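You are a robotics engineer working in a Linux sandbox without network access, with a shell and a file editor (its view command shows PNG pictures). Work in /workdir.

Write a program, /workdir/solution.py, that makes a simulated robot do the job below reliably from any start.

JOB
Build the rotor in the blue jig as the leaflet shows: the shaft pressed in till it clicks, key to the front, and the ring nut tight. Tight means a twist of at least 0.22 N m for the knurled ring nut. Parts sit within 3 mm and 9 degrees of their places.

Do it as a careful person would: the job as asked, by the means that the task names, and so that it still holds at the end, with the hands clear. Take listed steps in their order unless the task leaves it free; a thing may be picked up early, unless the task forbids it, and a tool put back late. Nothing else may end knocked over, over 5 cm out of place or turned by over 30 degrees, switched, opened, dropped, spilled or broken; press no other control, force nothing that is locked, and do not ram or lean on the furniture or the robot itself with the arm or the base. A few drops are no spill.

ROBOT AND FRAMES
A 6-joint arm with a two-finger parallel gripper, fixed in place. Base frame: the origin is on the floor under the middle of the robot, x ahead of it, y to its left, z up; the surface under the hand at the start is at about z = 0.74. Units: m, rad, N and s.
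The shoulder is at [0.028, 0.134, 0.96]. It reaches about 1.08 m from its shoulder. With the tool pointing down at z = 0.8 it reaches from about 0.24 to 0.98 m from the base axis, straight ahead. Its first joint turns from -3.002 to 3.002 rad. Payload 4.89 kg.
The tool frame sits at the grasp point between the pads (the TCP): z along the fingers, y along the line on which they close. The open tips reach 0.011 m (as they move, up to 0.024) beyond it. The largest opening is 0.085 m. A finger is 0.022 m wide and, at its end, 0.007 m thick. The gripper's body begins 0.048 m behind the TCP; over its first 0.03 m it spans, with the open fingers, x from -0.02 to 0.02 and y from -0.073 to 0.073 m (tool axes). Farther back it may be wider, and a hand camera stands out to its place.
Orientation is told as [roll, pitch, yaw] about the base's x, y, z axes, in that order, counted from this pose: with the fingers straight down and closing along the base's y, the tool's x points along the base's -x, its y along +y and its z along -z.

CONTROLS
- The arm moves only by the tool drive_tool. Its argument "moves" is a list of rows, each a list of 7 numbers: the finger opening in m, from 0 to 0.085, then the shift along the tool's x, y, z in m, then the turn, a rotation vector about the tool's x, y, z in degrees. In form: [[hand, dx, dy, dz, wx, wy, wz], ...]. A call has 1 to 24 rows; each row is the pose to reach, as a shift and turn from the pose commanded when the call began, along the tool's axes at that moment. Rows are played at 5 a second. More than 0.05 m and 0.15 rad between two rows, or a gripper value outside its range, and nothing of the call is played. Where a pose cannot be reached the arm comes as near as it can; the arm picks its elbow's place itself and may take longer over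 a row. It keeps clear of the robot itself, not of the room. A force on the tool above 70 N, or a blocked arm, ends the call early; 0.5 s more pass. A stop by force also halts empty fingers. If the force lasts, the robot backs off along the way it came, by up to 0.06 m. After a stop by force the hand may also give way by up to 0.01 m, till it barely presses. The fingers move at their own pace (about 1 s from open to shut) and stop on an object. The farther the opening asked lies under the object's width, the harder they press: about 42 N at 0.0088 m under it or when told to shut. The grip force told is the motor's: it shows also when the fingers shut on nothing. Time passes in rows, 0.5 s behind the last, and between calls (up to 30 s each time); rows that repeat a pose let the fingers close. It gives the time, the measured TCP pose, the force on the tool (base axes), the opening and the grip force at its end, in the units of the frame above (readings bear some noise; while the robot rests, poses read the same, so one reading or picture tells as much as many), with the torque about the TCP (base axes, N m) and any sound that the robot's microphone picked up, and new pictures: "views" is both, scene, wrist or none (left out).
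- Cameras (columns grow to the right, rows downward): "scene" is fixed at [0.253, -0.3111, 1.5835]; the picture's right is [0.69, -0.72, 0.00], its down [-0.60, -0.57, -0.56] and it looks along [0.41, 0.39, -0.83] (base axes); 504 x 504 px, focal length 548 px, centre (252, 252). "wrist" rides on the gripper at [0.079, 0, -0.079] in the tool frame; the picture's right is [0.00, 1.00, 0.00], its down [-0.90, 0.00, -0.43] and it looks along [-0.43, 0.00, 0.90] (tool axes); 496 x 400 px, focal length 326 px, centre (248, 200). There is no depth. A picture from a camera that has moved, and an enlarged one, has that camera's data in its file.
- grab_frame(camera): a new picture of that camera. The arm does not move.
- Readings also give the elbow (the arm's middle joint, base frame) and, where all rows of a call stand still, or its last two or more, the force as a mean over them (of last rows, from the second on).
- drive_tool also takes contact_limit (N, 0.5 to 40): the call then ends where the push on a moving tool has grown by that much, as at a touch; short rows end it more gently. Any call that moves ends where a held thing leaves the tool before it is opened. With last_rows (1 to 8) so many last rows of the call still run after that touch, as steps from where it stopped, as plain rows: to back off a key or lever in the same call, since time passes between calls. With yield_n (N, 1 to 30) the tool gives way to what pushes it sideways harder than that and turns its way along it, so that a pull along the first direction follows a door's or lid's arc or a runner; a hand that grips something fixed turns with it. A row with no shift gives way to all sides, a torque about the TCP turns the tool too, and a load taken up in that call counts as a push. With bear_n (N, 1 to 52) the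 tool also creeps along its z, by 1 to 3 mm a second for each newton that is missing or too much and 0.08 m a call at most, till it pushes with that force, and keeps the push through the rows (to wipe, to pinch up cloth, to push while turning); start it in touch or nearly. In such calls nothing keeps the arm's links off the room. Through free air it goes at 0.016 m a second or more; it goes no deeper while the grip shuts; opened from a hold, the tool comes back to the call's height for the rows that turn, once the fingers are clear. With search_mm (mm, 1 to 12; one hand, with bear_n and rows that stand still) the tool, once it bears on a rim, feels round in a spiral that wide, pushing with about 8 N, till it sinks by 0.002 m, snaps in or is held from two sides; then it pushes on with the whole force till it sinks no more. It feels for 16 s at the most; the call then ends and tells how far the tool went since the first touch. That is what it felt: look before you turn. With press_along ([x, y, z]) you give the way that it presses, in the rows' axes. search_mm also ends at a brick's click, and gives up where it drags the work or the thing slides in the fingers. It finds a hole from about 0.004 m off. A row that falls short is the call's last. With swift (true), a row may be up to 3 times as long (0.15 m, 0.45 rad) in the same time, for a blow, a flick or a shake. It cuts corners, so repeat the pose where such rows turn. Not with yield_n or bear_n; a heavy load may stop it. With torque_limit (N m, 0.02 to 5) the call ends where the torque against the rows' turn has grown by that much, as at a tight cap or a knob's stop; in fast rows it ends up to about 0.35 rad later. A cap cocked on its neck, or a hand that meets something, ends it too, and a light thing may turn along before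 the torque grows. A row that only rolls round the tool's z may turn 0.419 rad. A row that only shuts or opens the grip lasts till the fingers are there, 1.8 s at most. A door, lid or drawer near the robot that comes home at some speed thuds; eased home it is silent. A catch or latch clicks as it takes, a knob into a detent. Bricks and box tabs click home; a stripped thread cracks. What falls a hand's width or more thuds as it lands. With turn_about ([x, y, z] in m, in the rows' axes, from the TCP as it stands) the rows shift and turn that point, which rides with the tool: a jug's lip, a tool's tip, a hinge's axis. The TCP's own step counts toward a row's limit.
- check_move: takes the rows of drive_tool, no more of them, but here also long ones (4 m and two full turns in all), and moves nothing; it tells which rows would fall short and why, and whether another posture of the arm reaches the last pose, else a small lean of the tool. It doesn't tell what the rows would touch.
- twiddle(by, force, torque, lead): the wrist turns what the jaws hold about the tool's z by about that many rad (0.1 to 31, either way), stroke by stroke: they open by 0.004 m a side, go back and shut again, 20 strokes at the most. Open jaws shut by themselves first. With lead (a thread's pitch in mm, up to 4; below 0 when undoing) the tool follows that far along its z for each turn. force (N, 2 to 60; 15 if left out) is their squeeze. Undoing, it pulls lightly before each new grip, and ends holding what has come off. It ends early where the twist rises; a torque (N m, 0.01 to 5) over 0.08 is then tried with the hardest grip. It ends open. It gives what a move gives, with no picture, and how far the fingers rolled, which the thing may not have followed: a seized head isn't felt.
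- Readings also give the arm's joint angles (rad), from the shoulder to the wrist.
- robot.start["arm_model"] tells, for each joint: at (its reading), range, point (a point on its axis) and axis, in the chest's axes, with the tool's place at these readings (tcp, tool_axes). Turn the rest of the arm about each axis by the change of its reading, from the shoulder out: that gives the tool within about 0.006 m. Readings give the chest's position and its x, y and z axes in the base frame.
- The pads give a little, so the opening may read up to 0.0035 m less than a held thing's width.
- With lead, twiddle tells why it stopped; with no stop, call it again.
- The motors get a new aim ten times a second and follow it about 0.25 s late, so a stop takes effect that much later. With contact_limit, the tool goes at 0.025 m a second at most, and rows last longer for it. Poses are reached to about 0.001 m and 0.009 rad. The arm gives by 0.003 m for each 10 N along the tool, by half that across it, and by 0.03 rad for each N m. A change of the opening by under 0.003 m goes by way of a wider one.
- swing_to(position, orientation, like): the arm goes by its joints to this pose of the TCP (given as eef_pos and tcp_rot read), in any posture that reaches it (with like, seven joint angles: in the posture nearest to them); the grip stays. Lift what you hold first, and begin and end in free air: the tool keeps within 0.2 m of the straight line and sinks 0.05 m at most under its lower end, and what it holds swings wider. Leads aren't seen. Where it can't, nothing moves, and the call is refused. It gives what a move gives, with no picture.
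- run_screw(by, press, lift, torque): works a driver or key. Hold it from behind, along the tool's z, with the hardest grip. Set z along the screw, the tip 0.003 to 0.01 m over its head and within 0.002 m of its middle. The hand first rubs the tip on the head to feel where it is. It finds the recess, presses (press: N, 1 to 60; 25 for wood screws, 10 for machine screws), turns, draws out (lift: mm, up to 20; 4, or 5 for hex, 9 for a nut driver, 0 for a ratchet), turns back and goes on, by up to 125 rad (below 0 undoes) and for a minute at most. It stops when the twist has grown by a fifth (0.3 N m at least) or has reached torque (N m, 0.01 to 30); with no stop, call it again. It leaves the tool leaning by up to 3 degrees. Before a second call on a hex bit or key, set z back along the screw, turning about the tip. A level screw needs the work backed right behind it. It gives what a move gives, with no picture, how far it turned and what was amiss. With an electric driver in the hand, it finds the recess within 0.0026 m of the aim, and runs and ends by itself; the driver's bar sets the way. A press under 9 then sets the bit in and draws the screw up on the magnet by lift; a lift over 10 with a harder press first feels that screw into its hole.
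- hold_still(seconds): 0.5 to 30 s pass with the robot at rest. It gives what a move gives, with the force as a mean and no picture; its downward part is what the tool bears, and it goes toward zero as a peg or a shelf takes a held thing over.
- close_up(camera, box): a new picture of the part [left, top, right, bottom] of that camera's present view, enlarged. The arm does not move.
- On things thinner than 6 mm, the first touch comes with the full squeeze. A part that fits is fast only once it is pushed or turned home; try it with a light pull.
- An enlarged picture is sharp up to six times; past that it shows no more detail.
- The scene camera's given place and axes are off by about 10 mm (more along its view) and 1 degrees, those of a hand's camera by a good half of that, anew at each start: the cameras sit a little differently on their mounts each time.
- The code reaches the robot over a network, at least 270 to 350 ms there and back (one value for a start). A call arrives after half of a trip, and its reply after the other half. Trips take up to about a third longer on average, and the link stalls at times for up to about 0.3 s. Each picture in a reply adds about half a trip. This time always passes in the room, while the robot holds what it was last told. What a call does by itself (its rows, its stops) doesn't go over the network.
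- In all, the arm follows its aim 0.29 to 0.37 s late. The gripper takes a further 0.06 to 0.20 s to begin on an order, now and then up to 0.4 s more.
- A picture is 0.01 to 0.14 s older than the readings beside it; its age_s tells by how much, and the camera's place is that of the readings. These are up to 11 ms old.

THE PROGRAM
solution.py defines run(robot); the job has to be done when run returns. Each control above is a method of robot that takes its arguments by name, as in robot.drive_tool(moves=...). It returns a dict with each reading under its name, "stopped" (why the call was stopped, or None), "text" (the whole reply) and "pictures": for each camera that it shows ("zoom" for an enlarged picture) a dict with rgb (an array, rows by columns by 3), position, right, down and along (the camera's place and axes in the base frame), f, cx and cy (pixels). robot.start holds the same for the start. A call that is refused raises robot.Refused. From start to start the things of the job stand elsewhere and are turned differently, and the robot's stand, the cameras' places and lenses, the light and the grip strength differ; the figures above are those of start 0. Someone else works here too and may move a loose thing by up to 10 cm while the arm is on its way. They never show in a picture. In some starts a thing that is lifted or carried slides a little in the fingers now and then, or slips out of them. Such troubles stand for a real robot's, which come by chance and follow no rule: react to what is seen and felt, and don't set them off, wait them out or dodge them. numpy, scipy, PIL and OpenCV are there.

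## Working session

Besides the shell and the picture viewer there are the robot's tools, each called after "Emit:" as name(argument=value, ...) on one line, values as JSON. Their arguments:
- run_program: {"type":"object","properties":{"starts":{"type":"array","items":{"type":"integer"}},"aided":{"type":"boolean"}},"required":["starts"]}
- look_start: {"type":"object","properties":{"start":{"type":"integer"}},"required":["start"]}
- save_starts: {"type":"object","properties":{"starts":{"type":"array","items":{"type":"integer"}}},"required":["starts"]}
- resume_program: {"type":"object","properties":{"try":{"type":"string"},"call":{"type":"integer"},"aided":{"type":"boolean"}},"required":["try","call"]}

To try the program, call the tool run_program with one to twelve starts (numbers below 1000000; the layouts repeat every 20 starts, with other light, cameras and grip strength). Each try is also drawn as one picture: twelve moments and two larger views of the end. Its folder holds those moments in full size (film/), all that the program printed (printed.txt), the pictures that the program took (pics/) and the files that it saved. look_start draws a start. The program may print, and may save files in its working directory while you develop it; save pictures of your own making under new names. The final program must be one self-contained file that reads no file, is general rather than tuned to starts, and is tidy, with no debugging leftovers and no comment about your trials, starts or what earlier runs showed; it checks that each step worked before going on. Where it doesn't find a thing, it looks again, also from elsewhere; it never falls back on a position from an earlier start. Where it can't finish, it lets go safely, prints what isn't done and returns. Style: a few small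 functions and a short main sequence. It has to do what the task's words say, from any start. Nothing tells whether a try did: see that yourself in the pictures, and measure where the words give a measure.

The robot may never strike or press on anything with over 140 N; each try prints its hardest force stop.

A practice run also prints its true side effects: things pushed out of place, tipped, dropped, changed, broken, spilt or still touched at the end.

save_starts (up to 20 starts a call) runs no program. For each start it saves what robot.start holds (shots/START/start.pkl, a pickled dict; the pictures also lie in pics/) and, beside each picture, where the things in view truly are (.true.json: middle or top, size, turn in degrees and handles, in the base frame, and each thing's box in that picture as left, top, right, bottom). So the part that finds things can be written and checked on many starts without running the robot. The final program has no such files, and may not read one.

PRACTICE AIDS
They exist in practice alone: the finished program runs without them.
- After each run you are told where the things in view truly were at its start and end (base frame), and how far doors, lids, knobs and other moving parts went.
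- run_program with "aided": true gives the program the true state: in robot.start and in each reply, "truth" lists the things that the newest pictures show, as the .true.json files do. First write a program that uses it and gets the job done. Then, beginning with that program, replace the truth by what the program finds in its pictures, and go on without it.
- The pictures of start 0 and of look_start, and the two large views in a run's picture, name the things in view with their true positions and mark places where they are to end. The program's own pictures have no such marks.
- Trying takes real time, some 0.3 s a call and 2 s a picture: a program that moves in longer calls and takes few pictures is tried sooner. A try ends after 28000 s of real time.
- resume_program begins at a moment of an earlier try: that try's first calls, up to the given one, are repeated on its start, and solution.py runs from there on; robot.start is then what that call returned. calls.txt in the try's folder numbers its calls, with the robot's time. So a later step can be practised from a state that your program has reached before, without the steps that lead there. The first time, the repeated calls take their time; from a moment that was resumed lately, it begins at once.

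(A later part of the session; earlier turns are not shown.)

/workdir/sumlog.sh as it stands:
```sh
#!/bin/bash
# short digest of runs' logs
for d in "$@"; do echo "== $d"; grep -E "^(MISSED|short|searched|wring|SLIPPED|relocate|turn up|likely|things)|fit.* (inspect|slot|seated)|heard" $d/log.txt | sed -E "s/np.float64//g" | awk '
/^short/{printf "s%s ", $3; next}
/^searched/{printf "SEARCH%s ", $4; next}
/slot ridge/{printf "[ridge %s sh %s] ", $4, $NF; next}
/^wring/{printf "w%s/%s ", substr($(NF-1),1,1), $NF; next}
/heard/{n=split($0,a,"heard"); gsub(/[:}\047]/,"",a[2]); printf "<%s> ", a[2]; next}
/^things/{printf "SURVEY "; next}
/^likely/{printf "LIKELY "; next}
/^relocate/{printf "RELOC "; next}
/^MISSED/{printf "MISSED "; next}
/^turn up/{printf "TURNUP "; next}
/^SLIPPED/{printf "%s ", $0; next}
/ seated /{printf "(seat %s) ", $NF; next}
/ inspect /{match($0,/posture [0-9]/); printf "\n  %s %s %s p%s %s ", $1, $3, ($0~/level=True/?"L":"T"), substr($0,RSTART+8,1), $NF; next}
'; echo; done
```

Emit:
run_program(starts=[66,67,68,69,71,72,73,76,77,78,79,80])

```text
start 66: the program ran to its end; ended at 724 s after 284 calls; force stops 0; side effects: none; picture: runs/031_start66/film.png
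truly, at the start (base frame, m): end ring middle [0.585, 0.071, 0.744], turned -154.0 degrees; lamination pack middle [0.461, 0.159, 0.749], turned -4.0 degrees; lamination pack middle [0.631, 0.29, 0.749], turned 25.0 degrees; end ring middle [0.499, -0.028, 0.744], turned 87.0 degrees; magnet block middle [0.69, -0.208, 0.761], turned -90.0 degrees; magnet block middle [0.69, -0.253, 0.761], turned -90.0 degrees; magnet block middle [0.69, -0.298, 0.761], turned -90.0 degrees; magnet block middle [0.69, -0.343, 0.761], turned -90.0 degrees; ball bearing middle [0.572, -0.351, 0.744], turned -20.0 degrees; rotor shaft middle [0.71, 0.11, 0.803], turned -50.0 degrees; knurled ring nut middle [0.505, -0.16, 0.746], turned 24.0 degrees
truly, at the end (base frame, m): end ring middle [0.63, -0.06, 0.832], turned -91.0 degrees; lamination pack middle [0.63, -0.06, 0.801], turned -93.0 degrees; lamination pack middle [0.63, -0.06, 0.819], turned -92.0 degrees; end ring middle [0.63, -0.06, 0.788], turned -92.0 degrees; ball bearing middle [0.63, -0.06, 0.853], turned -20.0 degrees; rotor shaft middle [0.63, -0.06, 0.814], turned -90.0 degrees; knurled ring nut middle [0.63, -0.06, 0.842], turned -2.0 degrees; leaflet middle [0.851, -0.145, 0.873], turned -93.0 degrees
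The rotor is built.

start 67: the program ran to its end; ended at 740 s after 285 calls; force stops 0; side effects: none; picture: runs/031_start67/film.png
truly, at the start (base frame, m): end ring middle [0.65, 0.192, 0.744], turned -59.0 degrees; lamination pack middle [0.71, 0.354, 0.749], turned -134.0 degrees; lamination pack middle [0.801, -0.013, 0.749], turned 78.0 degrees; end ring middle [0.587, -0.113, 0.744], turned 156.0 degrees; magnet block middle [0.74, -0.157, 0.761], turned -90.0 degrees; magnet block middle [0.74, -0.202, 0.761], turned -90.0 degrees; magnet block middle [0.74, -0.247, 0.761], turned -90.0 degrees; magnet block middle [0.74, -0.292, 0.761], turned -90.0 degrees; ball bearing middle [0.512, -0.159, 0.744], turned 134.0 degrees; rotor shaft middle [0.76, 0.16, 0.803], turned -50.0 degrees; knurled ring nut middle [0.619, -0.276, 0.746], turned 52.0 degrees
truly, at the end (base frame, m): end ring middle [0.68, -0.01, 0.832], turned -91.0 degrees; lamination pack middle [0.68, -0.01, 0.819], turned -92.0 degrees; lamination pack middle [0.68, -0.01, 0.801], turned -91.0 degrees; end ring middle [0.68, -0.01, 0.788], turned -91.0 degrees; ball bearing middle [0.68, -0.01, 0.853], turned 134.0 degrees; rotor shaft middle [0.68, -0.01, 0.814], turned -90.0 degrees; knurled ring nut middle [0.68, -0.01, 0.842], turned -132.0 degrees; leaflet middle [0.993, 0.045, 0.873], turned -86.0 degrees
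The rotor is built.

start 68: the program ran to its end; ended at 773 s after 304 calls; force stops 0; side effects: none; picture: runs/031_start68/film.png
truly, at the start (base frame, m): end ring middle [0.521, 0.301, 0.744], turned -98.0 degrees; lamination pack middle [0.411, 0.025, 0.749], turned -5.0 degrees; lamination pack middle [0.687, 0.419, 0.749], turned 140.0 degrees; end ring middle [0.543, -0.051, 0.744], turned -19.0 degrees; magnet block middle [0.64, -0.058, 0.761], turned -90.0 degrees; magnet block middle [0.64, -0.103, 0.761], turned -90.0 degrees; magnet block middle [0.64, -0.148, 0.761], turned -90.0 degrees; magnet block middle [0.64, -0.193, 0.761], turned -90.0 degrees; ball bearing middle [0.744, -0.17, 0.744], turned 4.0 degrees; rotor shaft middle [0.66, 0.26, 0.803], turned -50.0 degrees; knurled ring nut middle [0.411, -0.046, 0.746], turned 61.0 degrees; leaflet middle [0.857, 0.133, 0.873], turned -103.0 degrees
truly, at the end (base frame, m): end ring middle [0.58, 0.09, 0.832], turned -92.0 degrees; lamination pack middle [0.58, 0.09, 0.801], turned -91.0 degrees; lamination pack middle [0.58, 0.09, 0.819], turned -91.0 degrees; end ring middle [0.58, 0.09, 0.788], turned -89.0 degrees; ball bearing middle [0.58, 0.09, 0.853], turned 4.0 degrees; rotor shaft middle [0.58, 0.09, 0.814], turned -90.0 degrees; knurled ring nut middle [0.58, 0.09, 0.842], turned 36.0 degrees; leaflet middle [0.857, 0.133, 0.873], turned -103.0 degrees
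The rotor is built.

start 69: the program ran to its end; ended at 638 s after 246 calls; force stops 0; side effects: none; picture: runs/031_start69/film.png
truly, at the start (base frame, m): end ring middle [0.611, 0.18, 0.744], turned -46.0 degrees; lamination pack middle [0.441, -0.082, 0.749], turned -160.0 degrees; lamination pack middle [0.851, 0.327, 0.749], turned 175.0 degrees; end ring middle [0.48, 0.034, 0.744], turned 175.0 degrees; magnet block middle [0.69, -0.158, 0.761], turned -90.0 degrees; magnet block middle [0.69, -0.203, 0.761], turned -90.0 degrees; magnet block middle [0.69, -0.248, 0.761], turned -90.0 degrees; magnet block middle [0.69, -0.293, 0.761], turned -90.0 degrees; ball bearing middle [0.573, -0.115, 0.744], turned 41.0 degrees; rotor shaft middle [0.71, 0.16, 0.803], turned -50.0 degrees; knurled ring nut middle [0.614, -0.248, 0.746], turned 129.0 degrees; leaflet middle [0.91, 0.033, 0.873], turned -93.0 degrees
truly, at the end (base frame, m): end ring middle [0.63, -0.01, 0.832], turned -90.0 degrees; lamination pack middle [0.63, -0.01, 0.801], turned -90.0 degrees; lamination pack middle [0.63, -0.01, 0.819], turned -90.0 degrees; end ring middle [0.63, -0.01, 0.788], turned -90.0 degrees; ball bearing middle [0.63, -0.01, 0.853], turned 41.0 degrees; rotor shaft middle [0.63, -0.01, 0.814], turned -90.0 degrees; knurled ring nut middle [0.63, -0.01, 0.842], turned 102.0 degrees; leaflet middle [0.91, 0.033, 0.873], turned -93.0 degrees
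The rotor is built.

start 71: the program ran to its end; ended at 753 s after 283 calls; force stops 0; side effects: none; picture: runs/031_start71/film.png
truly, at the start (base frame, m): end ring middle [0.651, 0.16, 0.744], turned -92.0 degrees; lamination pack middle [0.518, 0.049, 0.749], turned -68.0 degrees; lamination pack middle [0.524, 0.306, 0.749], turned -54.0 degrees; end ring middle [0.569, -0.154, 0.744], turned -134.0 degrees; magnet block middle [0.74, -0.157, 0.761], turned -90.0 degrees; magnet block middle [0.74, -0.202, 0.761], turned -90.0 degrees; magnet block middle [0.74, -0.247, 0.761], turned -90.0 degrees; magnet block middle [0.74, -0.292, 0.761], turned -90.0 degrees; ball bearing middle [0.754, -0.458, 0.744], turned 15.0 degrees; rotor shaft middle [0.76, 0.16, 0.803], turned -50.0 degrees; knurled ring nut middle [0.667, -0.191, 0.746], turned 45.0 degrees; leaflet middle [0.996, 0.097, 0.873], turned -87.0 degrees
truly, at the end (base frame, m): end ring middle [0.68, -0.01, 0.788], turned -93.0 degrees; lamination pack middle [0.68, -0.01, 0.801], turned -91.0 degrees; lamination pack middle [0.68, -0.01, 0.819], turned -91.0 degrees; end ring middle [0.68, -0.01, 0.832], turned -91.0 degrees; ball bearing middle [0.68, -0.01, 0.853], turned 15.0 degrees; rotor shaft middle [0.68, -0.01, 0.814], turned -90.0 degrees; knurled ring nut middle [0.68, -0.01, 0.842], turned 17.0 degrees; leaflet middle [0.996, 0.097, 0.873], turned -87.0 degrees
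The rotor is built.

start 72: the program ran to its end; ended at 732 s after 278 calls; force stops 0; side effects: none; picture: runs/031_start72/film.png
truly, at the start (base frame, m): end ring middle [0.405, 0.06, 0.744], turned 0.0 degrees; lamination pack middle [0.702, -0.14, 0.749], turned -162.0 degrees; lamination pack middle [0.715, 0.182, 0.749], turned -18.0 degrees; end ring middle [0.415, -0.172, 0.744], turned -53.0 degrees; magnet block middle [0.64, -0.258, 0.761], turned -90.0 degrees; magnet block middle [0.64, -0.303, 0.761], turned -90.0 degrees; magnet block middle [0.64, -0.348, 0.761], turned -90.0 degrees; magnet block middle [0.64, -0.393, 0.761], turned -90.0 degrees; ball bearing middle [0.434, -0.471, 0.744], turned -82.0 degrees; rotor shaft middle [0.66, 0.06, 0.803], turned -50.0 degrees; knurled ring nut middle [0.384, -0.336, 0.746], turned 147.0 degrees; leaflet middle [0.87, -0.14, 0.873], turned -86.0 degrees
truly, at the end (base frame, m): end ring middle [0.58, -0.11, 0.832], turned -91.0 degrees; lamination pack middle [0.58, -0.11, 0.801], turned -90.0 degrees; lamination pack middle [0.58, -0.11, 0.819], turned -90.0 degrees; end ring middle [0.58, -0.11, 0.788], turned -91.0 degrees; ball bearing middle [0.58, -0.11, 0.853], turned -83.0 degrees; rotor shaft middle [0.58, -0.11, 0.814], turned -90.0 degrees; knurled ring nut middle [0.58, -0.11, 0.842], turned 119.0 degrees; leaflet middle [0.87, -0.14, 0.873], turned -86.0 degrees
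The rotor is built.

start 73: the program ran to its end; ended at 911 s after 351 calls; force stops 0; side effects: none; picture: runs/031_start73/film.png
truly, at the start (base frame, m): end ring middle [0.496, 0.107, 0.744], turned 2.0 degrees; lamination pack middle [0.565, -0.037, 0.749], turned 111.0 degrees; lamination pack middle [0.869, 0.311, 0.749], turned 27.0 degrees; end ring middle [0.542, -0.149, 0.744], turned 50.0 degrees; magnet block middle [0.74, -0.108, 0.761], turned -90.0 degrees; magnet block middle [0.74, -0.153, 0.761], turned -90.0 degrees; magnet block middle [0.74, -0.198, 0.761], turned -90.0 degrees; magnet block middle [0.74, -0.243, 0.761], turned -90.0 degrees; ball bearing middle [0.551, -0.247, 0.744], turned 102.0 degrees; rotor shaft middle [0.76, 0.21, 0.803], turned -50.0 degrees; knurled ring nut middle [0.68, -0.087, 0.746], turned 100.0 degrees
truly, at the end (base frame, m): end ring middle [0.68, 0.04, 0.788], turned -94.0 degrees; lamination pack middle [0.68, 0.04, 0.801], turned -90.0 degrees; lamination pack middle [0.68, 0.04, 0.819], turned -91.0 degrees; end ring middle [0.68, 0.04, 0.832], turned -91.0 degrees; ball bearing middle [0.68, 0.04, 0.853], turned 102.0 degrees; rotor shaft middle [0.68, 0.04, 0.814], turned -94.0 degrees; knurled ring nut middle [0.68, 0.04, 0.842], turned 75.0 degrees; leaflet middle [0.971, -0.086, 0.873], turned -93.0 degrees
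The rotor is built.

start 76: the program ran to its end; ended at 687 s after 252 calls; force stops 0; side effects: none; picture: runs/031_start76/film.png
truly, at the start (base frame, m): end ring middle [0.545, 0.064, 0.744], turned 20.0 degrees; lamination pack middle [0.589, 0.318, 0.749], turned 17.0 degrees; lamination pack middle [0.526, 0.196, 0.749], turned -88.0 degrees; end ring middle [0.61, -0.101, 0.744], turned -27.0 degrees; magnet block middle [0.74, -0.108, 0.761], turned -90.0 degrees; magnet block middle [0.74, -0.153, 0.761], turned -90.0 degrees; magnet block middle [0.74, -0.198, 0.761], turned -90.0 degrees; magnet block middle [0.74, -0.243, 0.761], turned -90.0 degrees; ball bearing middle [0.499, -0.168, 0.744], turned -115.0 degrees; rotor shaft middle [0.76, 0.21, 0.803], turned -50.0 degrees; knurled ring nut middle [0.607, -0.181, 0.746], turned 160.0 degrees
truly, at the end (base frame, m): end ring middle [0.68, 0.04, 0.788], turned -91.0 degrees; lamination pack middle [0.68, 0.04, 0.819], turned -90.0 degrees; lamination pack middle [0.68, 0.04, 0.801], turned -89.0 degrees; end ring middle [0.68, 0.04, 0.832], turned -90.0 degrees; ball bearing middle [0.68, 0.04, 0.853], turned -114.0 degrees; rotor shaft middle [0.68, 0.04, 0.814], turned -90.0 degrees; knurled ring nut middle [0.68, 0.04, 0.842], turned 133.0 degrees; leaflet middle [0.981, 0.038, 0.873], turned -87.0 degrees
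The rotor is built.

start 77: the program ran to its end; ended at 649 s after 244 calls; force stops 0; side effects: none; picture: runs/031_start77/film.png
truly, at the start (base frame, m): end ring middle [0.378, 0.194, 0.744], turned -132.0 degrees; lamination pack middle [0.499, 0.393, 0.749], turned -85.0 degrees; lamination pack middle [0.642, 0.078, 0.749], turned -113.0 degrees; end ring middle [0.474, -0.01, 0.744], turned 60.0 degrees; magnet block middle [0.59, -0.058, 0.761], turned -90.0 degrees; magnet block middle [0.59, -0.103, 0.761], turned -90.0 degrees; magnet block middle [0.59, -0.148, 0.761], turned -90.0 degrees; magnet block middle [0.59, -0.193, 0.761], turned -90.0 degrees; ball bearing middle [0.444, -0.161, 0.744], turned -78.0 degrees; rotor shaft middle [0.61, 0.26, 0.803], turned -50.0 degrees; knurled ring nut middle [0.456, -0.087, 0.746], turned -84.0 degrees; leaflet middle [0.832, 0.061, 0.873], turned -94.0 degrees
truly, at the end (base frame, m): end ring middle [0.53, 0.09, 0.832], turned -90.0 degrees; lamination pack middle [0.53, 0.09, 0.819], turned -90.0 degrees; lamination pack middle [0.53, 0.09, 0.801], turned -90.0 degrees; end ring middle [0.53, 0.09, 0.788], turned -91.0 degrees; ball bearing middle [0.53, 0.09, 0.853], turned -78.0 degrees; rotor shaft middle [0.53, 0.09, 0.814], turned -90.0 degrees; knurled ring nut middle [0.53, 0.09, 0.842], turned -111.0 degrees; leaflet middle [0.832, 0.061, 0.873], turned -94.0 degrees
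The rotor is built.

start 78: the program ran to its end; ended at 295 s after 124 calls; force stops 0; side effects: none; picture: runs/031_start78/film.png
truly, at the start (base frame, m): end ring middle [0.537, 0.178, 0.744], turned -79.0 degrees; lamination pack middle [0.528, 0.411, 0.749], turned -7.0 degrees; lamination pack middle [0.483, 0.038, 0.749], turned 98.0 degrees; end ring middle [0.586, -0.104, 0.744], turned 88.0 degrees; magnet block middle [0.69, -0.107, 0.761], turned -90.0 degrees; magnet block middle [0.69, -0.152, 0.761], turned -90.0 degrees; magnet block middle [0.69, -0.197, 0.761], turned -90.0 degrees; magnet block middle [0.69, -0.242, 0.761], turned -90.0 degrees; ball bearing middle [0.763, -0.118, 0.744], turned 15.0 degrees; rotor shaft middle [0.71, 0.21, 0.803], turned -50.0 degrees; knurled ring nut middle [0.532, -0.22, 0.746], turned 77.0 degrees
truly, at the end (base frame, m): end ring middle [0.63, 0.04, 0.788], turned -90.0 degrees; lamination pack middle [0.63, 0.04, 0.819], turned -89.0 degrees; lamination pack middle [0.63, 0.04, 0.801], turned -95.0 degrees; end ring middle [0.586, -0.104, 0.744], turned 88.0 degrees; magnet block middle [0.69, -0.107, 0.761], turned -90.0 degrees; magnet block middle [0.69, -0.152, 0.761], turned -90.0 degrees; magnet block middle [0.69, -0.197, 0.761], turned -90.0 degrees; magnet block middle [0.645, 0.055, 0.827], turned -134.0 degrees; ball bearing middle [0.763, -0.118, 0.744], turned 15.0 degrees; rotor shaft middle [0.63, 0.04, 0.814], turned -90.0 degrees; knurled ring nut middle [0.532, -0.22, 0.746], turned 77.0 degrees; leaflet middle [0.94, -0.028, 0.873], turned -85.0 degrees
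Stopped: a magnet does not sit in its slot. Not done: magnet 1, magnet 2, magnet 3, magnet 4, upper end ring, ring nut, ball bearing.

start 79: the program ran to its end; ended at 766 s after 292 calls; force stops 0; side effects: none; picture: runs/031_start79/film.png
truly, at the start (base frame, m): end ring middle [0.55, 0.039, 0.744], turned -39.0 degrees; lamination pack middle [0.432, 0.076, 0.749], turned 23.0 degrees; lamination pack middle [0.624, 0.173, 0.749], turned 178.0 degrees; end ring middle [0.445, -0.159, 0.744], turned 0.0 degrees; magnet block middle [0.64, -0.257, 0.761], turned -90.0 degrees; magnet block middle [0.64, -0.302, 0.761], turned -90.0 degrees; magnet block middle [0.64, -0.347, 0.761], turned -90.0 degrees; magnet block middle [0.64, -0.392, 0.761], turned -90.0 degrees; ball bearing middle [0.474, -0.232, 0.744], turned 139.0 degrees; rotor shaft middle [0.66, 0.06, 0.803], turned -50.0 degrees; knurled ring nut middle [0.537, -0.339, 0.746], turned 97.0 degrees; leaflet middle [0.843, -0.05, 0.873], turned -97.0 degrees
truly, at the end (base frame, m): end ring middle [0.58, -0.11, 0.832], turned -91.0 degrees; lamination pack middle [0.58, -0.11, 0.801], turned -90.0 degrees; lamination pack middle [0.58, -0.11, 0.819], turned -90.0 degrees; end ring middle [0.58, -0.11, 0.788], turned -90.0 degrees; ball bearing middle [0.58, -0.11, 0.853], turned 140.0 degrees; rotor shaft middle [0.58, -0.11, 0.814], turned -90.0 degrees; knurled ring nut middle [0.58, -0.11, 0.842], turned 72.0 degrees; leaflet middle [0.843, -0.05, 0.873], turned -97.0 degrees
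The rotor is built.

start 80: the program ran to its end; ended at 856 s after 345 calls; force stops 0; side effects: none; picture: runs/031_start80/film.png
truly, at the start (base frame, m): end ring middle [0.645, 0.215, 0.744], turned -46.0 degrees; lamination pack middle [0.555, 0.045, 0.749], turned -112.0 degrees; lamination pack middle [0.601, 0.34, 0.749], turned 101.0 degrees; end ring middle [0.594, -0.064, 0.744], turned 15.0 degrees; magnet block middle [0.74, -0.108, 0.761], turned -90.0 degrees; magnet block middle [0.74, -0.153, 0.761], turned -90.0 degrees; magnet block middle [0.74, -0.198, 0.761], turned -90.0 degrees; magnet block middle [0.74, -0.243, 0.761], turned -90.0 degrees; ball bearing middle [0.659, -0.254, 0.744], turned 132.0 degrees; rotor shaft middle [0.76, 0.21, 0.803], turned -50.0 degrees; knurled ring nut middle [0.512, -0.181, 0.746], turned 84.0 degrees
truly, at the end (base frame, m): end ring middle [0.68, 0.04, 0.788], turned -90.0 degrees; lamination pack middle [0.68, 0.04, 0.801], turned -89.0 degrees; lamination pack middle [0.68, 0.04, 0.819], turned -91.0 degrees; end ring middle [0.68, 0.04, 0.832], turned -90.0 degrees; ball bearing middle [0.68, 0.04, 0.853], turned 131.0 degrees; rotor shaft middle [0.68, 0.04, 0.814], turned -90.0 degrees; knurled ring nut middle [0.68, 0.04, 0.842], turned -54.0 degrees; leaflet middle [0.982, 0.122, 0.873], turned -90.0 degrees
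The rotor is built.
```

```bash
cd /workdir; ./sumlog.sh runs/031_start{78,67,80,73} | tr -d '\n' | sed 's/==/\n==/g; s/  */ /g' | cut -c1-1500; echo; awk '/inspect lamination/{f=1} f' runs/031_start78/log.txt | cut -c1-230 | head -90
```

```text
== runs/031_start78SURVEY SURVEY SURVEY < snap> s0.2 (seat 0.96) fit013 end L p0 1.00 s40.6 s-1.6 (seat 0.97) fit018 lamination L p0 0.30 fit019 lamination T p1 0.36 fit020 lamination L p0 1.00 s-2.8 (seat 0.97) fit024 lamination L p0 0.35 fit025 lamination T p1 0.40 fit026 lamination L p0 1.00 s0.6 (seat 0.99) s-1.3 [ridge 0.9 sh 0.53] [ridge 1.0 sh 0.56] 
== runs/031_start67SURVEY SURVEY SURVEY < snap> s0.2 (seat 0.92) fit013 end L p0 1.00 s-2.0 (seat 0.90) fit017 lamination L p0 0.98 s-1.8 (seat 0.97) fit021 lamination L p0 1.00 s4.3 s0.7 (seat 0.98) s-1.9 [ridge 7.0 sh 1.00] s-1.4 [ridge 1.6 sh 0.59] [ridge 6.4 sh 1.00] s-1.2 [ridge 6.4 sh 1.00] s-1.1 [ridge 6.1 sh 1.00] fit043 end L p0 1.00 s0.3 (seat 0.84) fit047 ring L p0 0.98 s9.5 wF/0.03 wF/0.0 wT/-0.14 wT/-0.1 wF/0.09 wF/0.07 wF/0.13 wF/0.16 wF/0.15 wF/0.16 (seat 0.86) fit051 ball L p0 1.00 s1.4 (seat 1.00) 
== runs/031_start80SURVEY SURVEY SURVEY < snap> s-0.3 (seat 0.97) fit013 end L p0 1.00 s-1.1 (seat 0.98) fit017 lamination L p0 1.00 SLIPPED (seat 0.15) (seat 0.26) SURVEY fit021 lamination L p0 1.00 s-1.8 (seat 0.98) fit025 lamination L p0 1.00 s0.3 (seat 0.98) s-0.3 [ridge 1.2 sh 0.59] [ridge 6.6 sh 1.00] s-3.7 [ridge 4.5 sh 1.00] s-1.8 [ridge 6.0 sh 1.00] s-2.9 [ridge 5.9 sh 1.00] fit046 end L p0 1.00 SLIPPED (seat 0.95) SURVEY fit049 end L p0 1.00 s0.2 (seat 0.87) fit053 ring L p0 0.98 s8.4 wF/0.0 wF/0.03 wT/0.02 wT/-0.3 wF/0.25 wF/0.17 wF/0.16 wF/0.12 wF/0.13 wF/0.08 (seat 0.86) SURVEY LIKELY fit057 ball L p0 1.00 s-0.5 (seat 1.00) 
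== runs/031_start73SURVEY SURVEY SURVEY < snap> s1.1 (seat 0.96) fit013 end L p0 1.00 s-1.6 (seat 0.94) fit017 lamination L p0 1.00 (seat 0.23) (seat 0.33) SURVEY fit021 lamination L p0 1.00 RELOC fit022 lamination L p0 1.00 s-2.7 (seat 0.98) fit026 lamination L p0 1.00 SLIPPED (seat 0.23) (seat 0.41) SURVEY fit030 lamination L p0 0.99 < thud> SLIPPED (seat 0.23) (seat 0.30) SURVEY fit034 lamination L p0 0.99 s0.3 (seat 0.98) s-2.1 [ridge 8.5 sh 1.00] s-1.8 [ridge 7.9 sh 1.00] s-1.2 [ridge 7.1 sh 1.00] s-2.2 [ridge 5.4 sh 1.00] fit054 end L p0 1.00 s0.3 (seat 0.90) fit058 ring L p0 0.97 s9.5 wF/-0.02 wF/0.0 wT/-0.25 wT/-0.15 wF/0.18 wF/0.13 wF/0.12 wF/0.13 wF/0.17 wF/0.24 (seat 0.88) fit062 ball L p0 1.00 s-0.5 (seat 1.00) 

fit018 inspect lamination pack level=True posture 0 of [0.3, 0.28]: [584.8, -101.5, 758.0, 0.0, 0.0, -0.6] share 0.30
fit019 inspect lamination pack level=False posture 1 of [0.3, 0.28, 0.0, 0.36]: [573.9, -110.7, 789.9, -23.3, -23.3, 105.9] share 0.36
   t=142.0 [481.9, 40.9, 914.9, 0.3, -0.3, -50.2] F[0.5, 0.6, 0.1] M[0.02, 0.04, 0.0] w=85.1 g=0.1  
   t=147.5 [480.1, 40.0, 915.0, 0.2, 0.0, 50.0] F[-0.1, 0.2, -0.8] M[-0.01, -0.03, -0.02] w=85.1 g=0.0  
fit020 inspect lamination pack level=True posture 0 of [1.0, 0.29]: [482.9, 38.2, 758.0, 0.0, -0.0, 7.6] share 1.00
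grip [482.9, 38.2, 764.7, 0.0, 0.0, -85.0] clearance 0.015
   t=153.4 [481.7, 38.7, 915.7, -0.1, 0.3, -24.0] F[-0.2, -0.7, 0.0] M[0.0, 0.0, -0.03] w=70.6 g=0.2  
   t=157.1 [483.7, 36.9, 791.4, -0.3, 0.0, -85.0] F[0.2, 0.4, -0.4] M[-0.01, -0.01, 0.01] w=70.6 g=0.0  
fit021 near lamination pack: [483.2, 38.3, 758.0, -0.0, -0.0, 7.7] share 0.99
   t=160.0 [482.9, 38.0, 762.6, -0.2, -0.1, -85.0] F[0.1, 0.1, 0.1] M[-0.02, -0.02, 0.0] w=70.6 g=0.0  
   t=162.4 [483.1, 38.1, 762.8, -0.1, -0.1, -85.0] F[-0.7, -0.2, -0.1] M[0.05, -0.07, -0.01] w=58.2 g=24.4  
   t=166.6 [546.8, 39.1, 908.4, -0.2, 0.2, -9.0] F[-0.7, 0.1, -3.3] M[0.0, 0.04, 0.0] w=58.2 g=24.5  
   t=170.9 [630.5, 41.1, 899.6, 0.0, 0.2, 87.4] F[-0.7, -0.1, -2.7] M[-0.02, -0.03, -0.01] w=58.2 g=24.5  
fit022 held lamination pack [-0.4, 0.2, -4.5, 0.1, -0.2, 92.6] was [-0.2, 0.0, -4.8, 0.1, -0.1, 92.6]: [630.1, 40.7, 895.4, 0.2, -0.2, -180.0] share 0.96
   t=173.1 [629.6, 41.6, 897.0, -0.3, -0.2, 87.9] F[-0.4, 1.6, -2.1] M[0.0, 0.03, 0.02] w=58.2 g=23.8  
   t=174.2 [630.3, 40.9, 897.1, -0.3, -0.2, 87.9] F[-0.6, -0.3, -2.6] M[-0.01, 0.0, 0.01] w=58.2 g=24.7  
at mouth [ 0.11 -0.15  0.36 -6.68]
   t=177.9 [629.7, 41.1, 857.5, -0.3, -0.2, 87.9] F[1.5, -0.2, -1.7] M[-0.03, 0.0, 0.02] w=58.2 g=24.7  
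   t=181.3 [630.5, 40.4, 823.1, -0.3, -0.1, 87.9] F[1.0, -4.9, -1.4] M[-0.04, -0.06, -0.03] w=58.2 g=24.5  
short by -2.8 [-0.08  0.39 74.36 -6.68]
   t=183.6 [630.5, 40.3, 823.1, -0.3, -0.2, 87.9] F[-0.1, 0.1, 0.0] M[0.0, -0.02, -0.02] w=70.4 g=0.1  
   t=188.3 [629.5, 40.8, 914.7, -0.1, 0.1, -0.1] F[-0.5, -1.3, -0.7] M[-0.03, 0.01, -0.01] w=70.4 g=0.1  
fit023 seated lamination pack [0.2, 0.4, 0.8, -0.0, 0.0, -5.1]: [630.1, 40.1, 810.7, -0.0, -0.0, 175.0] share 0.97
   t=192.8 [590.1, -100.7, 916.4, 0.1, 0.0, -49.8] F[0.2, 0.5, 0.8] M[0.05, 0.0, 0.03] w=85.3 g=0.0  
   t=198.3 [588.7, -100.8, 913.7, 0.3, 0.0, 49.7] F[0.3, -0.3, 0.6] M[0.04, 0.01, -0.02] w=85.3 g=0.1  
fit024 inspect lamination pack level=True posture 0 of [0.35, 0.31]: [584.5, -101.1, 758.0, 0.0, 0.0, -2.6] share 0.35
fit025 inspect lamination pack level=False posture 1 of [0.35, 0.31, 0.0, 0.4]: [588.4, -109.6, 793.4, 4.2, -26.3, 95.9] share 0.40
   t=210.7 [523.0, 410.8, 915.8, 0.3, -0.3, -50.0] F[-0.2, -0.2, -0.2] M[0.02, -0.02, -0.01] w=85.3 g=0.2  
   t=216.1 [531.8, 418.7, 911.9, 0.0, 0.3, 50.2] F[-0.6, -0.5, -0.1] M[0.01, -0.02, 0.01] w=85.3 g=0.1  
fit026 inspect lamination pack level=True posture 0 of [1.0, 0.33]: [528.6, 411.2, 758.0, 0.0, 0.0, -96.6] share 1.00
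grip [528.6, 411.2, 764.7, 0.0, 0.0, 40.0] clearance 0.015
   t=220.2 [525.4, 410.8, 790.8, 0.1, -0.1, 40.1] F[-0.4, -0.3, -0.6] M[0.0, 0.0, -0.02] w=70.0 g=0.0  
fit027 near lamination pack: [528.5, 411.3, 758.0, 0.0, 0.0, -96.6] share 0.91
   t=222.9 [531.7, 411.3, 763.8, 0.1, -0.2, 40.1] F[-0.2, -0.6, 0.5] M[-0.06, 0.02, -0.01] w=70.0 g=0.1  
   t=225.4 [531.8, 411.3, 764.2, 0.2, -0.2, 39.8] F[-1.9, 0.5, 4.0] M[-0.03, -0.05, -0.01] w=58.1 g=24.7  
   t=230.2 [632.5, 39.6, 899.6, 0.1, -0.3, -43.6] F[-0.8, 0.6, -3.3] M[-0.03, -0.02, -0.01] w=58.1 g=24.9  
fit028 held lamination pack [-2.6, 0.2, -5.8, 0.1, -0.3, -136.9] was [-2.5, 0.0, -6.2, 0.0, -0.3, -136.4]: [630.7, 41.7, 893.7, 0.2, -0.0, 179.6] share 0.94
   t=232.6 [631.7, 38.8, 898.6, 0.1, -0.3, -43.1] F[0.1, 0.6, -3.5] M[-0.01, -0.01, -0.03] w=58.1 g=24.4  
at mouth [ 0.3  -0.19  0.16  1.94]
   t=238.2 [632.1, 38.5, 834.3, 0.1, -0.3, -43.1] F[-0.4, -0.7, 2.5] M[0.03, 0.03, 0.02] w=58.1 g=24.5  
short by 0.6 [-0.1   0.11 64.46  1.94]
   t=240.4 [632.0, 38.5, 834.3, 0.1, -0.3, -43.1] F[-0.6, -0.3, -0.4] M[0.06, 0.0, 0.01] w=70.6 g=0.1  
   t=243.8 [630.0, 39.8, 913.5, 0.0, 0.0, 0.2] F[-0.3, -0.1, 0.6] M[0.01, -0.02, 0.02] w=70.6 g=0.0  
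fit029 seated lamination pack [0.3, -0.1, 0.8, -0.0, -0.0, -0.0]: [630.0, 40.5, 828.6, -0.0, -0.0, -179.9] share 0.99
   t=247.3 [693.7, -173.5, 913.4, 0.0, 0.0, 0.2] F[0.4, 0.0, -0.9] M[0.0, 0.0, 0.01] w=84.9 g=0.1  
tray stripes 4 min 82 med 244
fit030 find magnet: [690.6, -242.1, 779.0, 0.0, 0.0, 89.6] share 1.00
grip [690.6, -242.1, 789.2, 0.0, 0.0, 90.0] clearance 0.001
   t=252.8 [687.7, -242.5, 815.4, 0.0, -0.1, 89.7] F[-0.6, -0.4, -0.4] M[0.0, 0.01, -0.01] w=30.3 g=0.0  
fit031 near magnet: [690.5, -242.1, 779.0, 0.0, -0.0, 90.2] share 1.00
   t=255.8 [690.3, -242.0, 790.0, 0.0, -0.2, 90.2] F[0.5, 0.1, -0.5] M[0.0, -0.01, -0.01] w=30.3 g=0.1  
   t=257.8 [690.3, -242.0, 790.3, 0.0, -0.1, 90.2] F[1.1, -0.7, 1.0] M[0.02, 0.0, -0.02] w=18.0 g=24.8  
   t=261.6 [645.7, 55.6, 919.3, 0.1, -0.2, 45.0] F[-0.7, 0.1, 0.2] M[0.01, 0.01, 0.01] w=18.0 g=24.8  
fit032 held magnet [-0.2, 0.2, -11.8, -0.0, 0.3, 0.0] was [-0.2, 0.0, -11.3, 0.0, 0.1, 0.0]: [645.5, 55.9, 907.5, 0.2, 0.2, 45.1] share 1.00
   t=263.9 [644.9, 52.8, 877.5, 0.1, -0.2, 45.1] F[0.1, -0.1, -0.9] M[-0.01, -0.01, 0.01] w=18.0 g=25.3  
   t=265.1 [644.3, 55.3, 877.6, 0.1, -0.1, 45.1] F[-0.4, -0.5, 0.3] M[-0.01, -0.03, -0.02] w=18.0 g=25.2  
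   t=266.3 [645.9, 55.6, 877.6, 0.1, -0.1, 45.1] F[-0.9, 0.0, -0.6] M[0.0, 0.05, 0.01] w=18.0 g=25.6  
   t=267.5 [645.9, 55.6, 878.5, 0.1, -0.1, 45.1] F[-0.3, 1.2, -0.6] M[-0.03, -0.01, -0.03] w=18.0 g=25.0  
   t=268.8 [645.2, 56.1, 879.4, 0.1, -0.1, 45.1] F[0.0, 0.5, -0.5] M[0.02, -0.02, 0.03] w=18.0 g=25.4  
at mouth [ 0.29 -0.8  -0.79  0.11]
   t=271.4 [645.6, 56.4, 857.3, -0.0, 0.1, 45.1] F[-0.7, -2.2, 1.5] M[-0.08, 0.05, 0.0] w=18.0 g=24.8  
short by -1.3 [-0.08 -0.94 21.31  0.11]
   t=273.0 [645.8, 57.3, 856.9, 0.1, -0.4, 45.1] F[0.1, -0.9, 0.1] M[0.04, 0.0, -0.03] w=30.0 g=0.0  
   t=276.4 [644.2, 54.9, 914.9, -0.2, -0.3, 0.4] F[0.5, -0.5, -0.1] M[0.01, -0.03, 0.01] w=30.0 g=0.0  
fit033 slot ridge 0.9 rim [0.3, 0.4, 0.0, -0.0, 0.0, 0.6]: [645.0, 55.8, 827.8, -0.0, 0.0, 45.7] share 0.53
   t=280.6 [644.0, 54.4, 886.0, 0.2, 0.2, 44.9] F[-1.0, 0.1, -0.4] M[0.01, 0.0, 0.05] w=0.0 g=19.9  
   t=283.4 [646.6, 55.2, 868.6, 0.3, 0.1, 44.9] F[0.9, 0.3, 0.7] M[0.0, 0.01, 0.01] w=0.0 g=20.0 stopped in row 10: the force on the tool changed by as much as was asked; the commanded po 
   t=284.8 [645.3, 54.7, 914.6, 0.2, 0.0, 44.9] F[0.6, -0.4, -0.2] M[0.01, -0.05, 0.02] w=0.0 g=19.8  
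   t=288.5 [645.4, 56.1, 915.8, -0.1, 0.0, 0.3] F[0.6, -0.6, -0.4] M[0.02, -0.01, 0.03] w=30.1 g=0.1  
fit034 slot ridge 1.0 rim [-0.1, 0.4, 0.0, -0.0, -0.0, 0.7]: [644.7, 55.5, 827.8, -0.0, -0.0, 45.8] share 0.56
   t=290.7 [645.3, 56.1, 915.7, -0.1, 0.0, 0.3] F[-0.1, 0.0, -0.2] M[-0.02, 0.06, 0.01] w=42.0 g=0.1  
   t=292.3 [647.3, 54.4, 1017.2, -0.2, -0.1, 0.3] F[-0.3, 0.0, -0.3] M[0.0, -0.01, 0.02] w=42.0 g=0.0  
   t=294.9 [644.4, 56.9, 1014.0, -0.1, 0.0, 0.3] F[0.3, -0.1, 0.3] M[0.0, -0.01, -0.04] w=85.2 g=0.1  
```

```bash
cd /workdir; for s in 67 80; do awk '/inspect ring nut/{f=1} f' runs/031_start$s/log.txt | grep -B1 -E "^(wring|fit|grip|short|at mouth)|fingers rolled" | grep -v "^--" | cut -c1-220 | head -48; echo; done
```

```text
fit047 inspect ring nut level=True posture 0 of [0.98, 0.86, 0.43]: [618.0, -276.5, 753.0, -0.0, -0.0, -0.0] share 0.98
grip [618.0, -276.5, 764.8, 0.0, 0.0, 0.0] clearance 0.015
   t=401.0 [618.1, -274.8, 787.0, 0.1, 0.0, -0.1] F[1.2, 0.5, 0.2] M[0.01, 0.0, 0.0] w=46.5 g=0.2  
fit048 near ring nut: [617.9, -276.1, 753.0, -0.0, -0.0, -0.0] share 0.89
   t=408.9 [678.6, -10.1, 901.4, 0.1, -0.1, -0.1] F[-0.7, -0.5, -0.5] M[0.0, 0.01, 0.01] w=33.6 g=20.1  
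fit049 held ring nut [-0.1, 0.0, -14.1, -0.2, -0.4, 0.0] was [-0.2, 0.0, -14.4, -0.0, -0.0, 0.0]: [678.6, -10.2, 887.2, -0.2, -0.4, -0.1] share 0.86
   t=415.6 [679.8, -9.6, 901.8, 0.2, 0.5, 0.3] F[-0.8, -0.2, -0.1] M[0.01, -0.01, 0.02] w=33.6 g=19.8  
at mouth [-0.29 -0.38  0.34 -4.97]
   t=419.1 [679.5, -9.7, 872.5, 0.2, 0.5, 0.2] F[1.2, 0.0, -2.1] M[-0.03, -0.03, -0.01] w=33.6 g=20.3 stopped in row 13: the force on the tool changed by as much as was asked; the commanded po 
short by 9.5 [ 0.01 -0.28 29.64 -3.97]
   t=462.7 [679.6, -9.9, 873.5, -0.6, 0.6, -90.1] F[-0.7, 0.0, 0.1] M[0.02, -0.01, -0.02] w=51.1 g=0.0  {'fingers rolled': 10.996, 'strokes': 5}
   t=477.2 [679.6, -9.8, 863.6, -0.4, -0.4, -88.2] F[-2.0, -1.7, 0.2] M[0.03, -0.03, 0.03] w=33.5 g=19.5  
wring {'torque_limit': 0.23} False 0.03
   t=486.2 [679.6, -10.9, 864.5, -0.1, -0.1, 88.0] F[-0.5, -0.4, -0.4] M[-0.03, -0.02, -0.01] w=45.8 g=0.1  
   t=529.6 [678.6, -10.1, 862.3, 0.4, -1.0, -2.3] F[-0.1, -0.4, 1.3] M[0.01, 0.01, -0.03] w=50.8 g=0.1  {'fingers rolled': 10.996, 'strokes': 5}
   t=539.2 [679.6, -9.8, 864.2, -0.1, 0.2, -88.0] F[0.4, 0.5, 0.0] M[-0.03, -0.02, 0.0] w=34.1 g=19.6  
wring {'torque_limit': 0.23} False 0.0
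   t=548.0 [679.7, -9.9, 864.6, 0.1, 0.1, 88.0] F[-0.1, 0.4, 0.0] M[-0.01, -0.02, 0.01] w=46.3 g=0.1  
   t=591.4 [679.8, -9.8, 861.9, -0.3, 0.4, -2.1] F[0.5, -0.6, 0.3] M[0.02, 0.02, 0.02] w=50.8 g=0.0  {'fingers rolled': 10.996, 'strokes': 5}
   t=600.5 [679.6, -9.8, 864.2, -0.2, 0.1, -15.0] F[-0.3, -0.3, 0.6] M[0.02, 0.01, -0.14] w=33.5 g=19.6 stopped in row 7: the torque grew by the amount asked; the commanded pose is now the measu 
wring {'torque_limit': 0.23} True -0.14
   t=609.2 [679.2, -10.1, 864.7, -0.1, -0.0, 69.3] F[0.6, 0.0, -0.1] M[0.01, 0.01, -0.1] w=33.7 g=19.2 stopped in row 3: the torque grew by the amount asked; the commanded pose is now the measu 
wring {'torque_limit': 0.23} True -0.1
   t=617.0 [679.6, -10.2, 864.9, 0.0, -0.1, -87.8] F[-0.4, 0.3, 1.1] M[-0.02, 0.07, 0.09] w=33.9 g=19.5  
wring {} False 0.09
   t=634.9 [679.3, -10.8, 864.4, 0.1, 0.3, -88.4] F[3.4, 1.3, 0.0] M[0.03, -0.08, 0.07] w=34.4 g=20.0  
wring {} False 0.07
   t=649.4 [679.4, -9.8, 863.8, -0.2, -0.1, -87.8] F[0.8, -0.3, 0.8] M[0.0, 0.06, 0.13] w=33.9 g=19.6  
wring {} False 0.13
   t=662.7 [679.4, -10.3, 865.4, 0.2, 0.0, -88.1] F[3.5, 1.1, -0.4] M[0.01, -0.07, 0.16] w=33.9 g=19.5  
wring {} False 0.16
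   t=680.4 [679.5, -9.3, 863.7, 0.0, 0.0, -87.9] F[0.2, -0.3, 0.1] M[0.03, -0.07, 0.15] w=34.2 g=20.5  
wring {} False 0.15
   t=693.5 [679.8, -10.5, 865.6, -0.4, 0.2, -88.1] F[-1.3, -0.4, -1.3] M[0.0, 0.0, 0.16] w=34.0 g=20.1  
wring {} False 0.16
   t=701.3 [678.0, -9.2, 914.7, -0.2, -0.2, -0.2] F[-0.3, -0.7, 0.9] M[-0.03, 0.02, 0.02] w=46.2 g=0.0  
fit050 seated ring nut [0.4, 0.0, 0.6, -0.0, 0.0, -0.0]: [678.9, -9.9, 849.6, -0.0, -0.0, -179.8] share 0.86
   t=711.0 [514.8, -159.5, 914.4, 0.2, -0.1, 49.9] F[0.4, -1.0, 0.9] M[0.04, 0.01, -0.02] w=85.2 g=0.0  
fit051 inspect ball bearing level=True posture 0 of [1.0, 0.53]: [511.4, -159.1, 748.0, -0.0, -0.0, -0.0] share 1.00
grip [511.4, -159.1, 765.1, 0.0, 0.0, 0.0] clearance 0.015
   t=716.6 [512.1, -159.0, 785.1, -0.1, 0.0, 0.1] F[0.2, 0.2, 0.4] M[-0.02, -0.05, 0.0] w=38.5 g=0.1  
fit052 near ball bearing: [511.2, -158.9, 748.0, -0.0, -0.0, -0.0] share 1.00
   t=724.2 [678.6, -10.3, 898.4, -0.1, -0.1, 0.1] F[0.2, -0.1, 0.0] M[-0.04, 0.03, 0.01] w=25.9 g=19.7  
fit053 held ball bearing [-0.2, 0.0, -16.5, 0.1, -0.4, -0.1] was [-0.4, 0.0, -16.0, 0.1, 0.1, -0.1]: [678.4, -10.8, 881.9, 0.0, -0.5, -0.0] share 1.00
   t=726.3 [679.5, -10.0, 899.6, -0.4, 0.3, -0.4] F[0.1, 1.2, 0.3] M[0.0, 0.03, 0.01] w=25.9 g=20.0  
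at mouth [ 0.01  0.27 -0.09  7.  ]
   t=729.2 [680.2, -9.8, 874.8, -0.5, 0.4, -0.4] F[-4.7, -0.8, 7.8] M[-0.04, 0.1, -0.04] w=25.9 g=19.2  
short by 1.4 [-0.64  0.11 24.71  7.  ]

fit053 inspect ring nut level=True posture 0 of [0.98, 0.78, 0.41]: [511.6, -180.5, 753.0, 0.0, -0.0, -0.0] share 0.98
grip [511.6, -180.5, 764.8, 0.0, 0.0, 0.0] clearance 0.015
   t=482.2 [511.7, -176.1, 789.4, 0.1, -0.1, 0.1] F[1.0, -0.9, -0.6] M[0.01, -0.01, 0.02] w=46.5 g=0.0  
fit054 near ring nut: [511.7, -180.5, 753.0, 0.0, -0.0, -0.0] share 0.90
   t=490.5 [680.5, 39.5, 898.1, 0.1, 0.0, -0.3] F[-0.2, -0.3, -1.5] M[0.01, 0.02, -0.03] w=33.6 g=20.2  
fit055 held ring nut [-1.6, 0.1, -15.0, -0.1, 0.3, -0.2] was [-1.9, 0.0, -11.1, -0.0, 0.2, -0.2]: [678.6, 39.8, 883.2, -0.0, 0.3, -0.5] share 0.85
   t=493.8 [680.6, 40.5, 903.9, -0.2, -0.5, 0.2] F[0.9, 1.1, -0.7] M[0.0, 0.03, -0.04] w=33.6 g=19.9  
at mouth [ 0.09 -0.38 -0.87 -3.01]
   t=497.2 [681.4, 40.1, 872.3, -0.2, -0.5, 0.2] F[1.5, 0.4, -5.3] M[-0.02, -0.05, -0.03] w=33.6 g=19.8 stopped in row 13: the force on the tool changed by as much as was asked; the commanded po 
short by 8.4 [-0.71  0.02 30.73 -3.01]
   t=539.7 [679.3, 39.8, 871.2, 0.2, -0.6, -90.6] F[0.0, 0.0, 0.3] M[0.0, -0.04, 0.0] w=51.3 g=0.0  {'fingers rolled': 10.996, 'strokes': 5}
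   t=554.8 [679.5, 40.3, 863.4, 0.0, -0.2, -87.9] F[3.0, -0.8, -0.5] M[-0.02, -0.06, 0.0] w=33.8 g=19.8  
wring {'torque_limit': 0.23} False 0.0
   t=564.7 [679.4, 39.4, 864.4, -0.1, -0.2, 88.1] F[-0.3, -0.2, 0.7] M[0.0, -0.02, -0.02] w=45.9 g=0.0  
   t=607.1 [679.7, 39.8, 861.7, 0.5, -0.5, -2.5] F[-0.6, -0.4, -0.1] M[0.0, -0.01, 0.05] w=51.0 g=0.0  {'fingers rolled': 10.996, 'strokes': 5}
   t=621.9 [679.5, 40.0, 863.9, -0.1, 0.3, -88.3] F[-1.7, 4.7, 0.2] M[0.06, -0.01, 0.03] w=33.9 g=19.8  
wring {'torque_limit': 0.23} False 0.03
   t=631.3 [679.1, 40.0, 865.2, -0.2, 0.1, 88.4] F[-0.2, 0.0, -0.2] M[-0.01, 0.01, 0.0] w=46.5 g=0.1  
   t=674.0 [679.7, 40.1, 862.3, -0.7, 0.1, -1.4] F[-0.4, -0.3, 0.6] M[-0.01, -0.03, -0.01] w=51.1 g=0.1  {'fingers rolled': 10.996, 'strokes': 5}
   t=685.0 [678.6, 39.8, 864.6, -0.6, 0.1, 31.4] F[-2.2, -2.0, 1.8] M[-0.07, 0.05, 0.02] w=34.0 g=19.4 stopped in row 5: the torque grew by the amount asked; the commanded pose is now the measu 
wring {'torque_limit': 0.23} True 0.02
   t=697.4 [679.9, 39.9, 864.0, 0.2, -0.2, 28.6] F[1.1, 1.1, 0.7] M[0.02, -0.04, -0.3] w=34.0 g=20.1 stopped in row 4: the torque grew by the amount asked; the commanded pose is now the measu 
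wring {'torque_limit': 0.23} True -0.3
   t=706.6 [679.5, 40.6, 864.7, -0.2, -0.2, -87.6] F[-1.9, -0.3, -0.2] M[0.03, 0.04, 0.25] w=33.6 g=19.4  
wring {} False 0.25
   t=721.4 [679.4, 40.4, 863.7, 0.2, 0.2, -87.9] F[2.3, 3.2, 1.1] M[0.01, 0.01, 0.17] w=33.8 g=20.0  
wring {} False 0.17
   t=739.5 [679.4, 40.2, 865.6, -0.2, 0.0, -87.7] F[-0.6, 0.4, 3.9] M[0.01, 0.04, 0.16] w=34.1 g=20.1  
wring {} False 0.16
   t=752.8 [679.1, 39.4, 865.0, 0.3, -0.3, -87.8] F[2.9, 1.2, 0.0] M[0.07, -0.06, 0.12] w=34.0 g=19.6  
wring {} False 0.12
   t=770.6 [679.6, 40.3, 863.8, -0.3, 0.1, -87.7] F[1.1, 0.8, 0.5] M[0.02, 0.0, 0.13] w=34.1 g=19.6  
wring {} False 0.13
   t=788.5 [679.4, 38.6, 865.3, 0.2, 0.0, -88.1] F[0.2, -1.1, 0.3] M[-0.06, -0.05, 0.08] w=34.2 g=19.2  
wring {} False 0.08
   t=796.1 [679.3, 40.4, 914.8, 0.0, 0.0, -0.1] F[0.3, -0.1, 0.7] M[0.0, -0.01, 0.02] w=46.0 g=0.1  
fit056 seated ring nut [0.1, 0.0, 0.1, -0.0, -0.0, -0.0]: [679.3, 40.1, 849.1, -0.0, -0.0, -179.9] share 0.86
   t=822.5 [658.0, -253.8, 914.9, 0.2, 0.2, 50.0] F[-0.1, 0.6, -0.5] M[-0.01, -0.04, -0.02] w=85.2 g=0.1  
fit057 inspect ball bearing level=True posture 0 of [1.0, 0.53]: [657.8, -253.7, 748.0, -0.0, -0.0, -0.0] share 1.00
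grip [657.8, -253.7, 765.1, 0.0, 0.0, 0.0] clearance 0.015
   t=828.2 [654.1, -252.5, 780.5, -0.1, 0.0, 0.0] F[0.2, 0.4, -0.5] M[0.01, -0.03, 0.01] w=37.6 g=0.1  
fit058 near ball bearing: [657.7, -253.9, 748.0, 0.0, 0.0, 0.0] share 1.00
   t=836.0 [684.9, 41.2, 902.4, -0.1, -0.1, 0.0] F[-0.1, 0.1, -0.6] M[0.02, 0.02, 0.0] w=25.8 g=19.4  
fit059 held ball bearing [-2.8, 0.1, -20.1, -0.1, -0.4, 0.0] was [-3.2, 0.0, -19.6, 0.1, 0.1, 0.0]: [682.1, 41.4, 882.2, -0.2, -0.5, -0.0] share 1.00
   t=842.6 [682.2, 40.4, 904.4, 0.2, 0.5, 0.0] F[0.4, -0.5, -0.3] M[-0.02, 0.02, 0.01] w=25.8 g=19.8  
at mouth [ 0.03 -0.48 -1.26  0.03]
   t=845.6 [682.1, 40.0, 876.5, 0.2, 0.4, 0.0] F[-0.4, -1.7, 3.7] M[-0.04, -0.03, -0.01] w=25.8 g=19.9  
short by -0.5 [ 0.1  -0.08 26.64  0.03]
```

```bash
cd /workdir; for d in runs/02[1-8]_start* runs/031_start*; do a=$(grep -E "seated lamination.*share (0\.[89]|1)" $d/log.txt | sed -E 's/.*pack \[([^]]*)\].*/\1/' | awk -F, '{printf "%s ", $6}'); b=$(grep "slot ridge" $d/log.txt | head -2 | awk '{printf "%s ", $NF}'); echo "${d#runs/} $a | $b"; done | awk '{x=$2-$3; if (x<0) x=-x; if ($3!="|" && $2!="|") print x, $0}' | sort -rn | head -24
```

```text
5.1 031_start78  -5.1  -0.0  | 0.53 0.56 
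3 026_start6  -3.0  0.0  | 1.00 1.00 
2.7 028_start1  2.7  -0.0  | 1.00 0.56 
2.6 022_start28  -2.5  0.1  | 0.56 1.00 
2.2 031_start80  2.3  0.1  | 0.59 1.00 
2 027_start11  2.1  0.1  | 1.00 1.00 
2 023_start50  1.8  -0.2  | 0.91 1.00 
1.9 022_start42  -1.8  0.1  | 1.00 1.00 
1.8 024_start59  1.9  0.1  | 1.00 1.00 
1.8 023_start46  1.9  0.1  | 0.97 1.00 
1.7 028_start5  -1.8  -0.1  | 1.00 0.53 
1.6 022_start36  1.5  -0.1  | 1.00 0.53 
1.5 031_start76  1.5  -0.0  | 1.00 1.00 
1.4 027_start16  1.3  -0.1  | 1.00 1.00 
1.3 025_start4  -1.2  0.1  | 1.00 1.00 
1.3 025_start1  1.2  -0.1  | 1.00 1.00 
1.3 024_start61  0.9  -0.4  | 1.00 1.00 
1.1 031_start66  -1.4  -0.3  | 1.00 1.00 
1.1 027_start13  0.9  -0.2  | 1.00 1.00 
1.1 026_start8  -0.9  0.2  | 1.00 1.00 
1.1 026_start7  -1.0  0.1  | 1.00 1.00 
1.1 022_start31  -0.8  0.3  | 1.00 1.00 
1.1 021_start29  -0.9  0.2  | 1.00 1.00 
1.1 021_start26  -1.5  -0.4  | 1.00 1.00 
```

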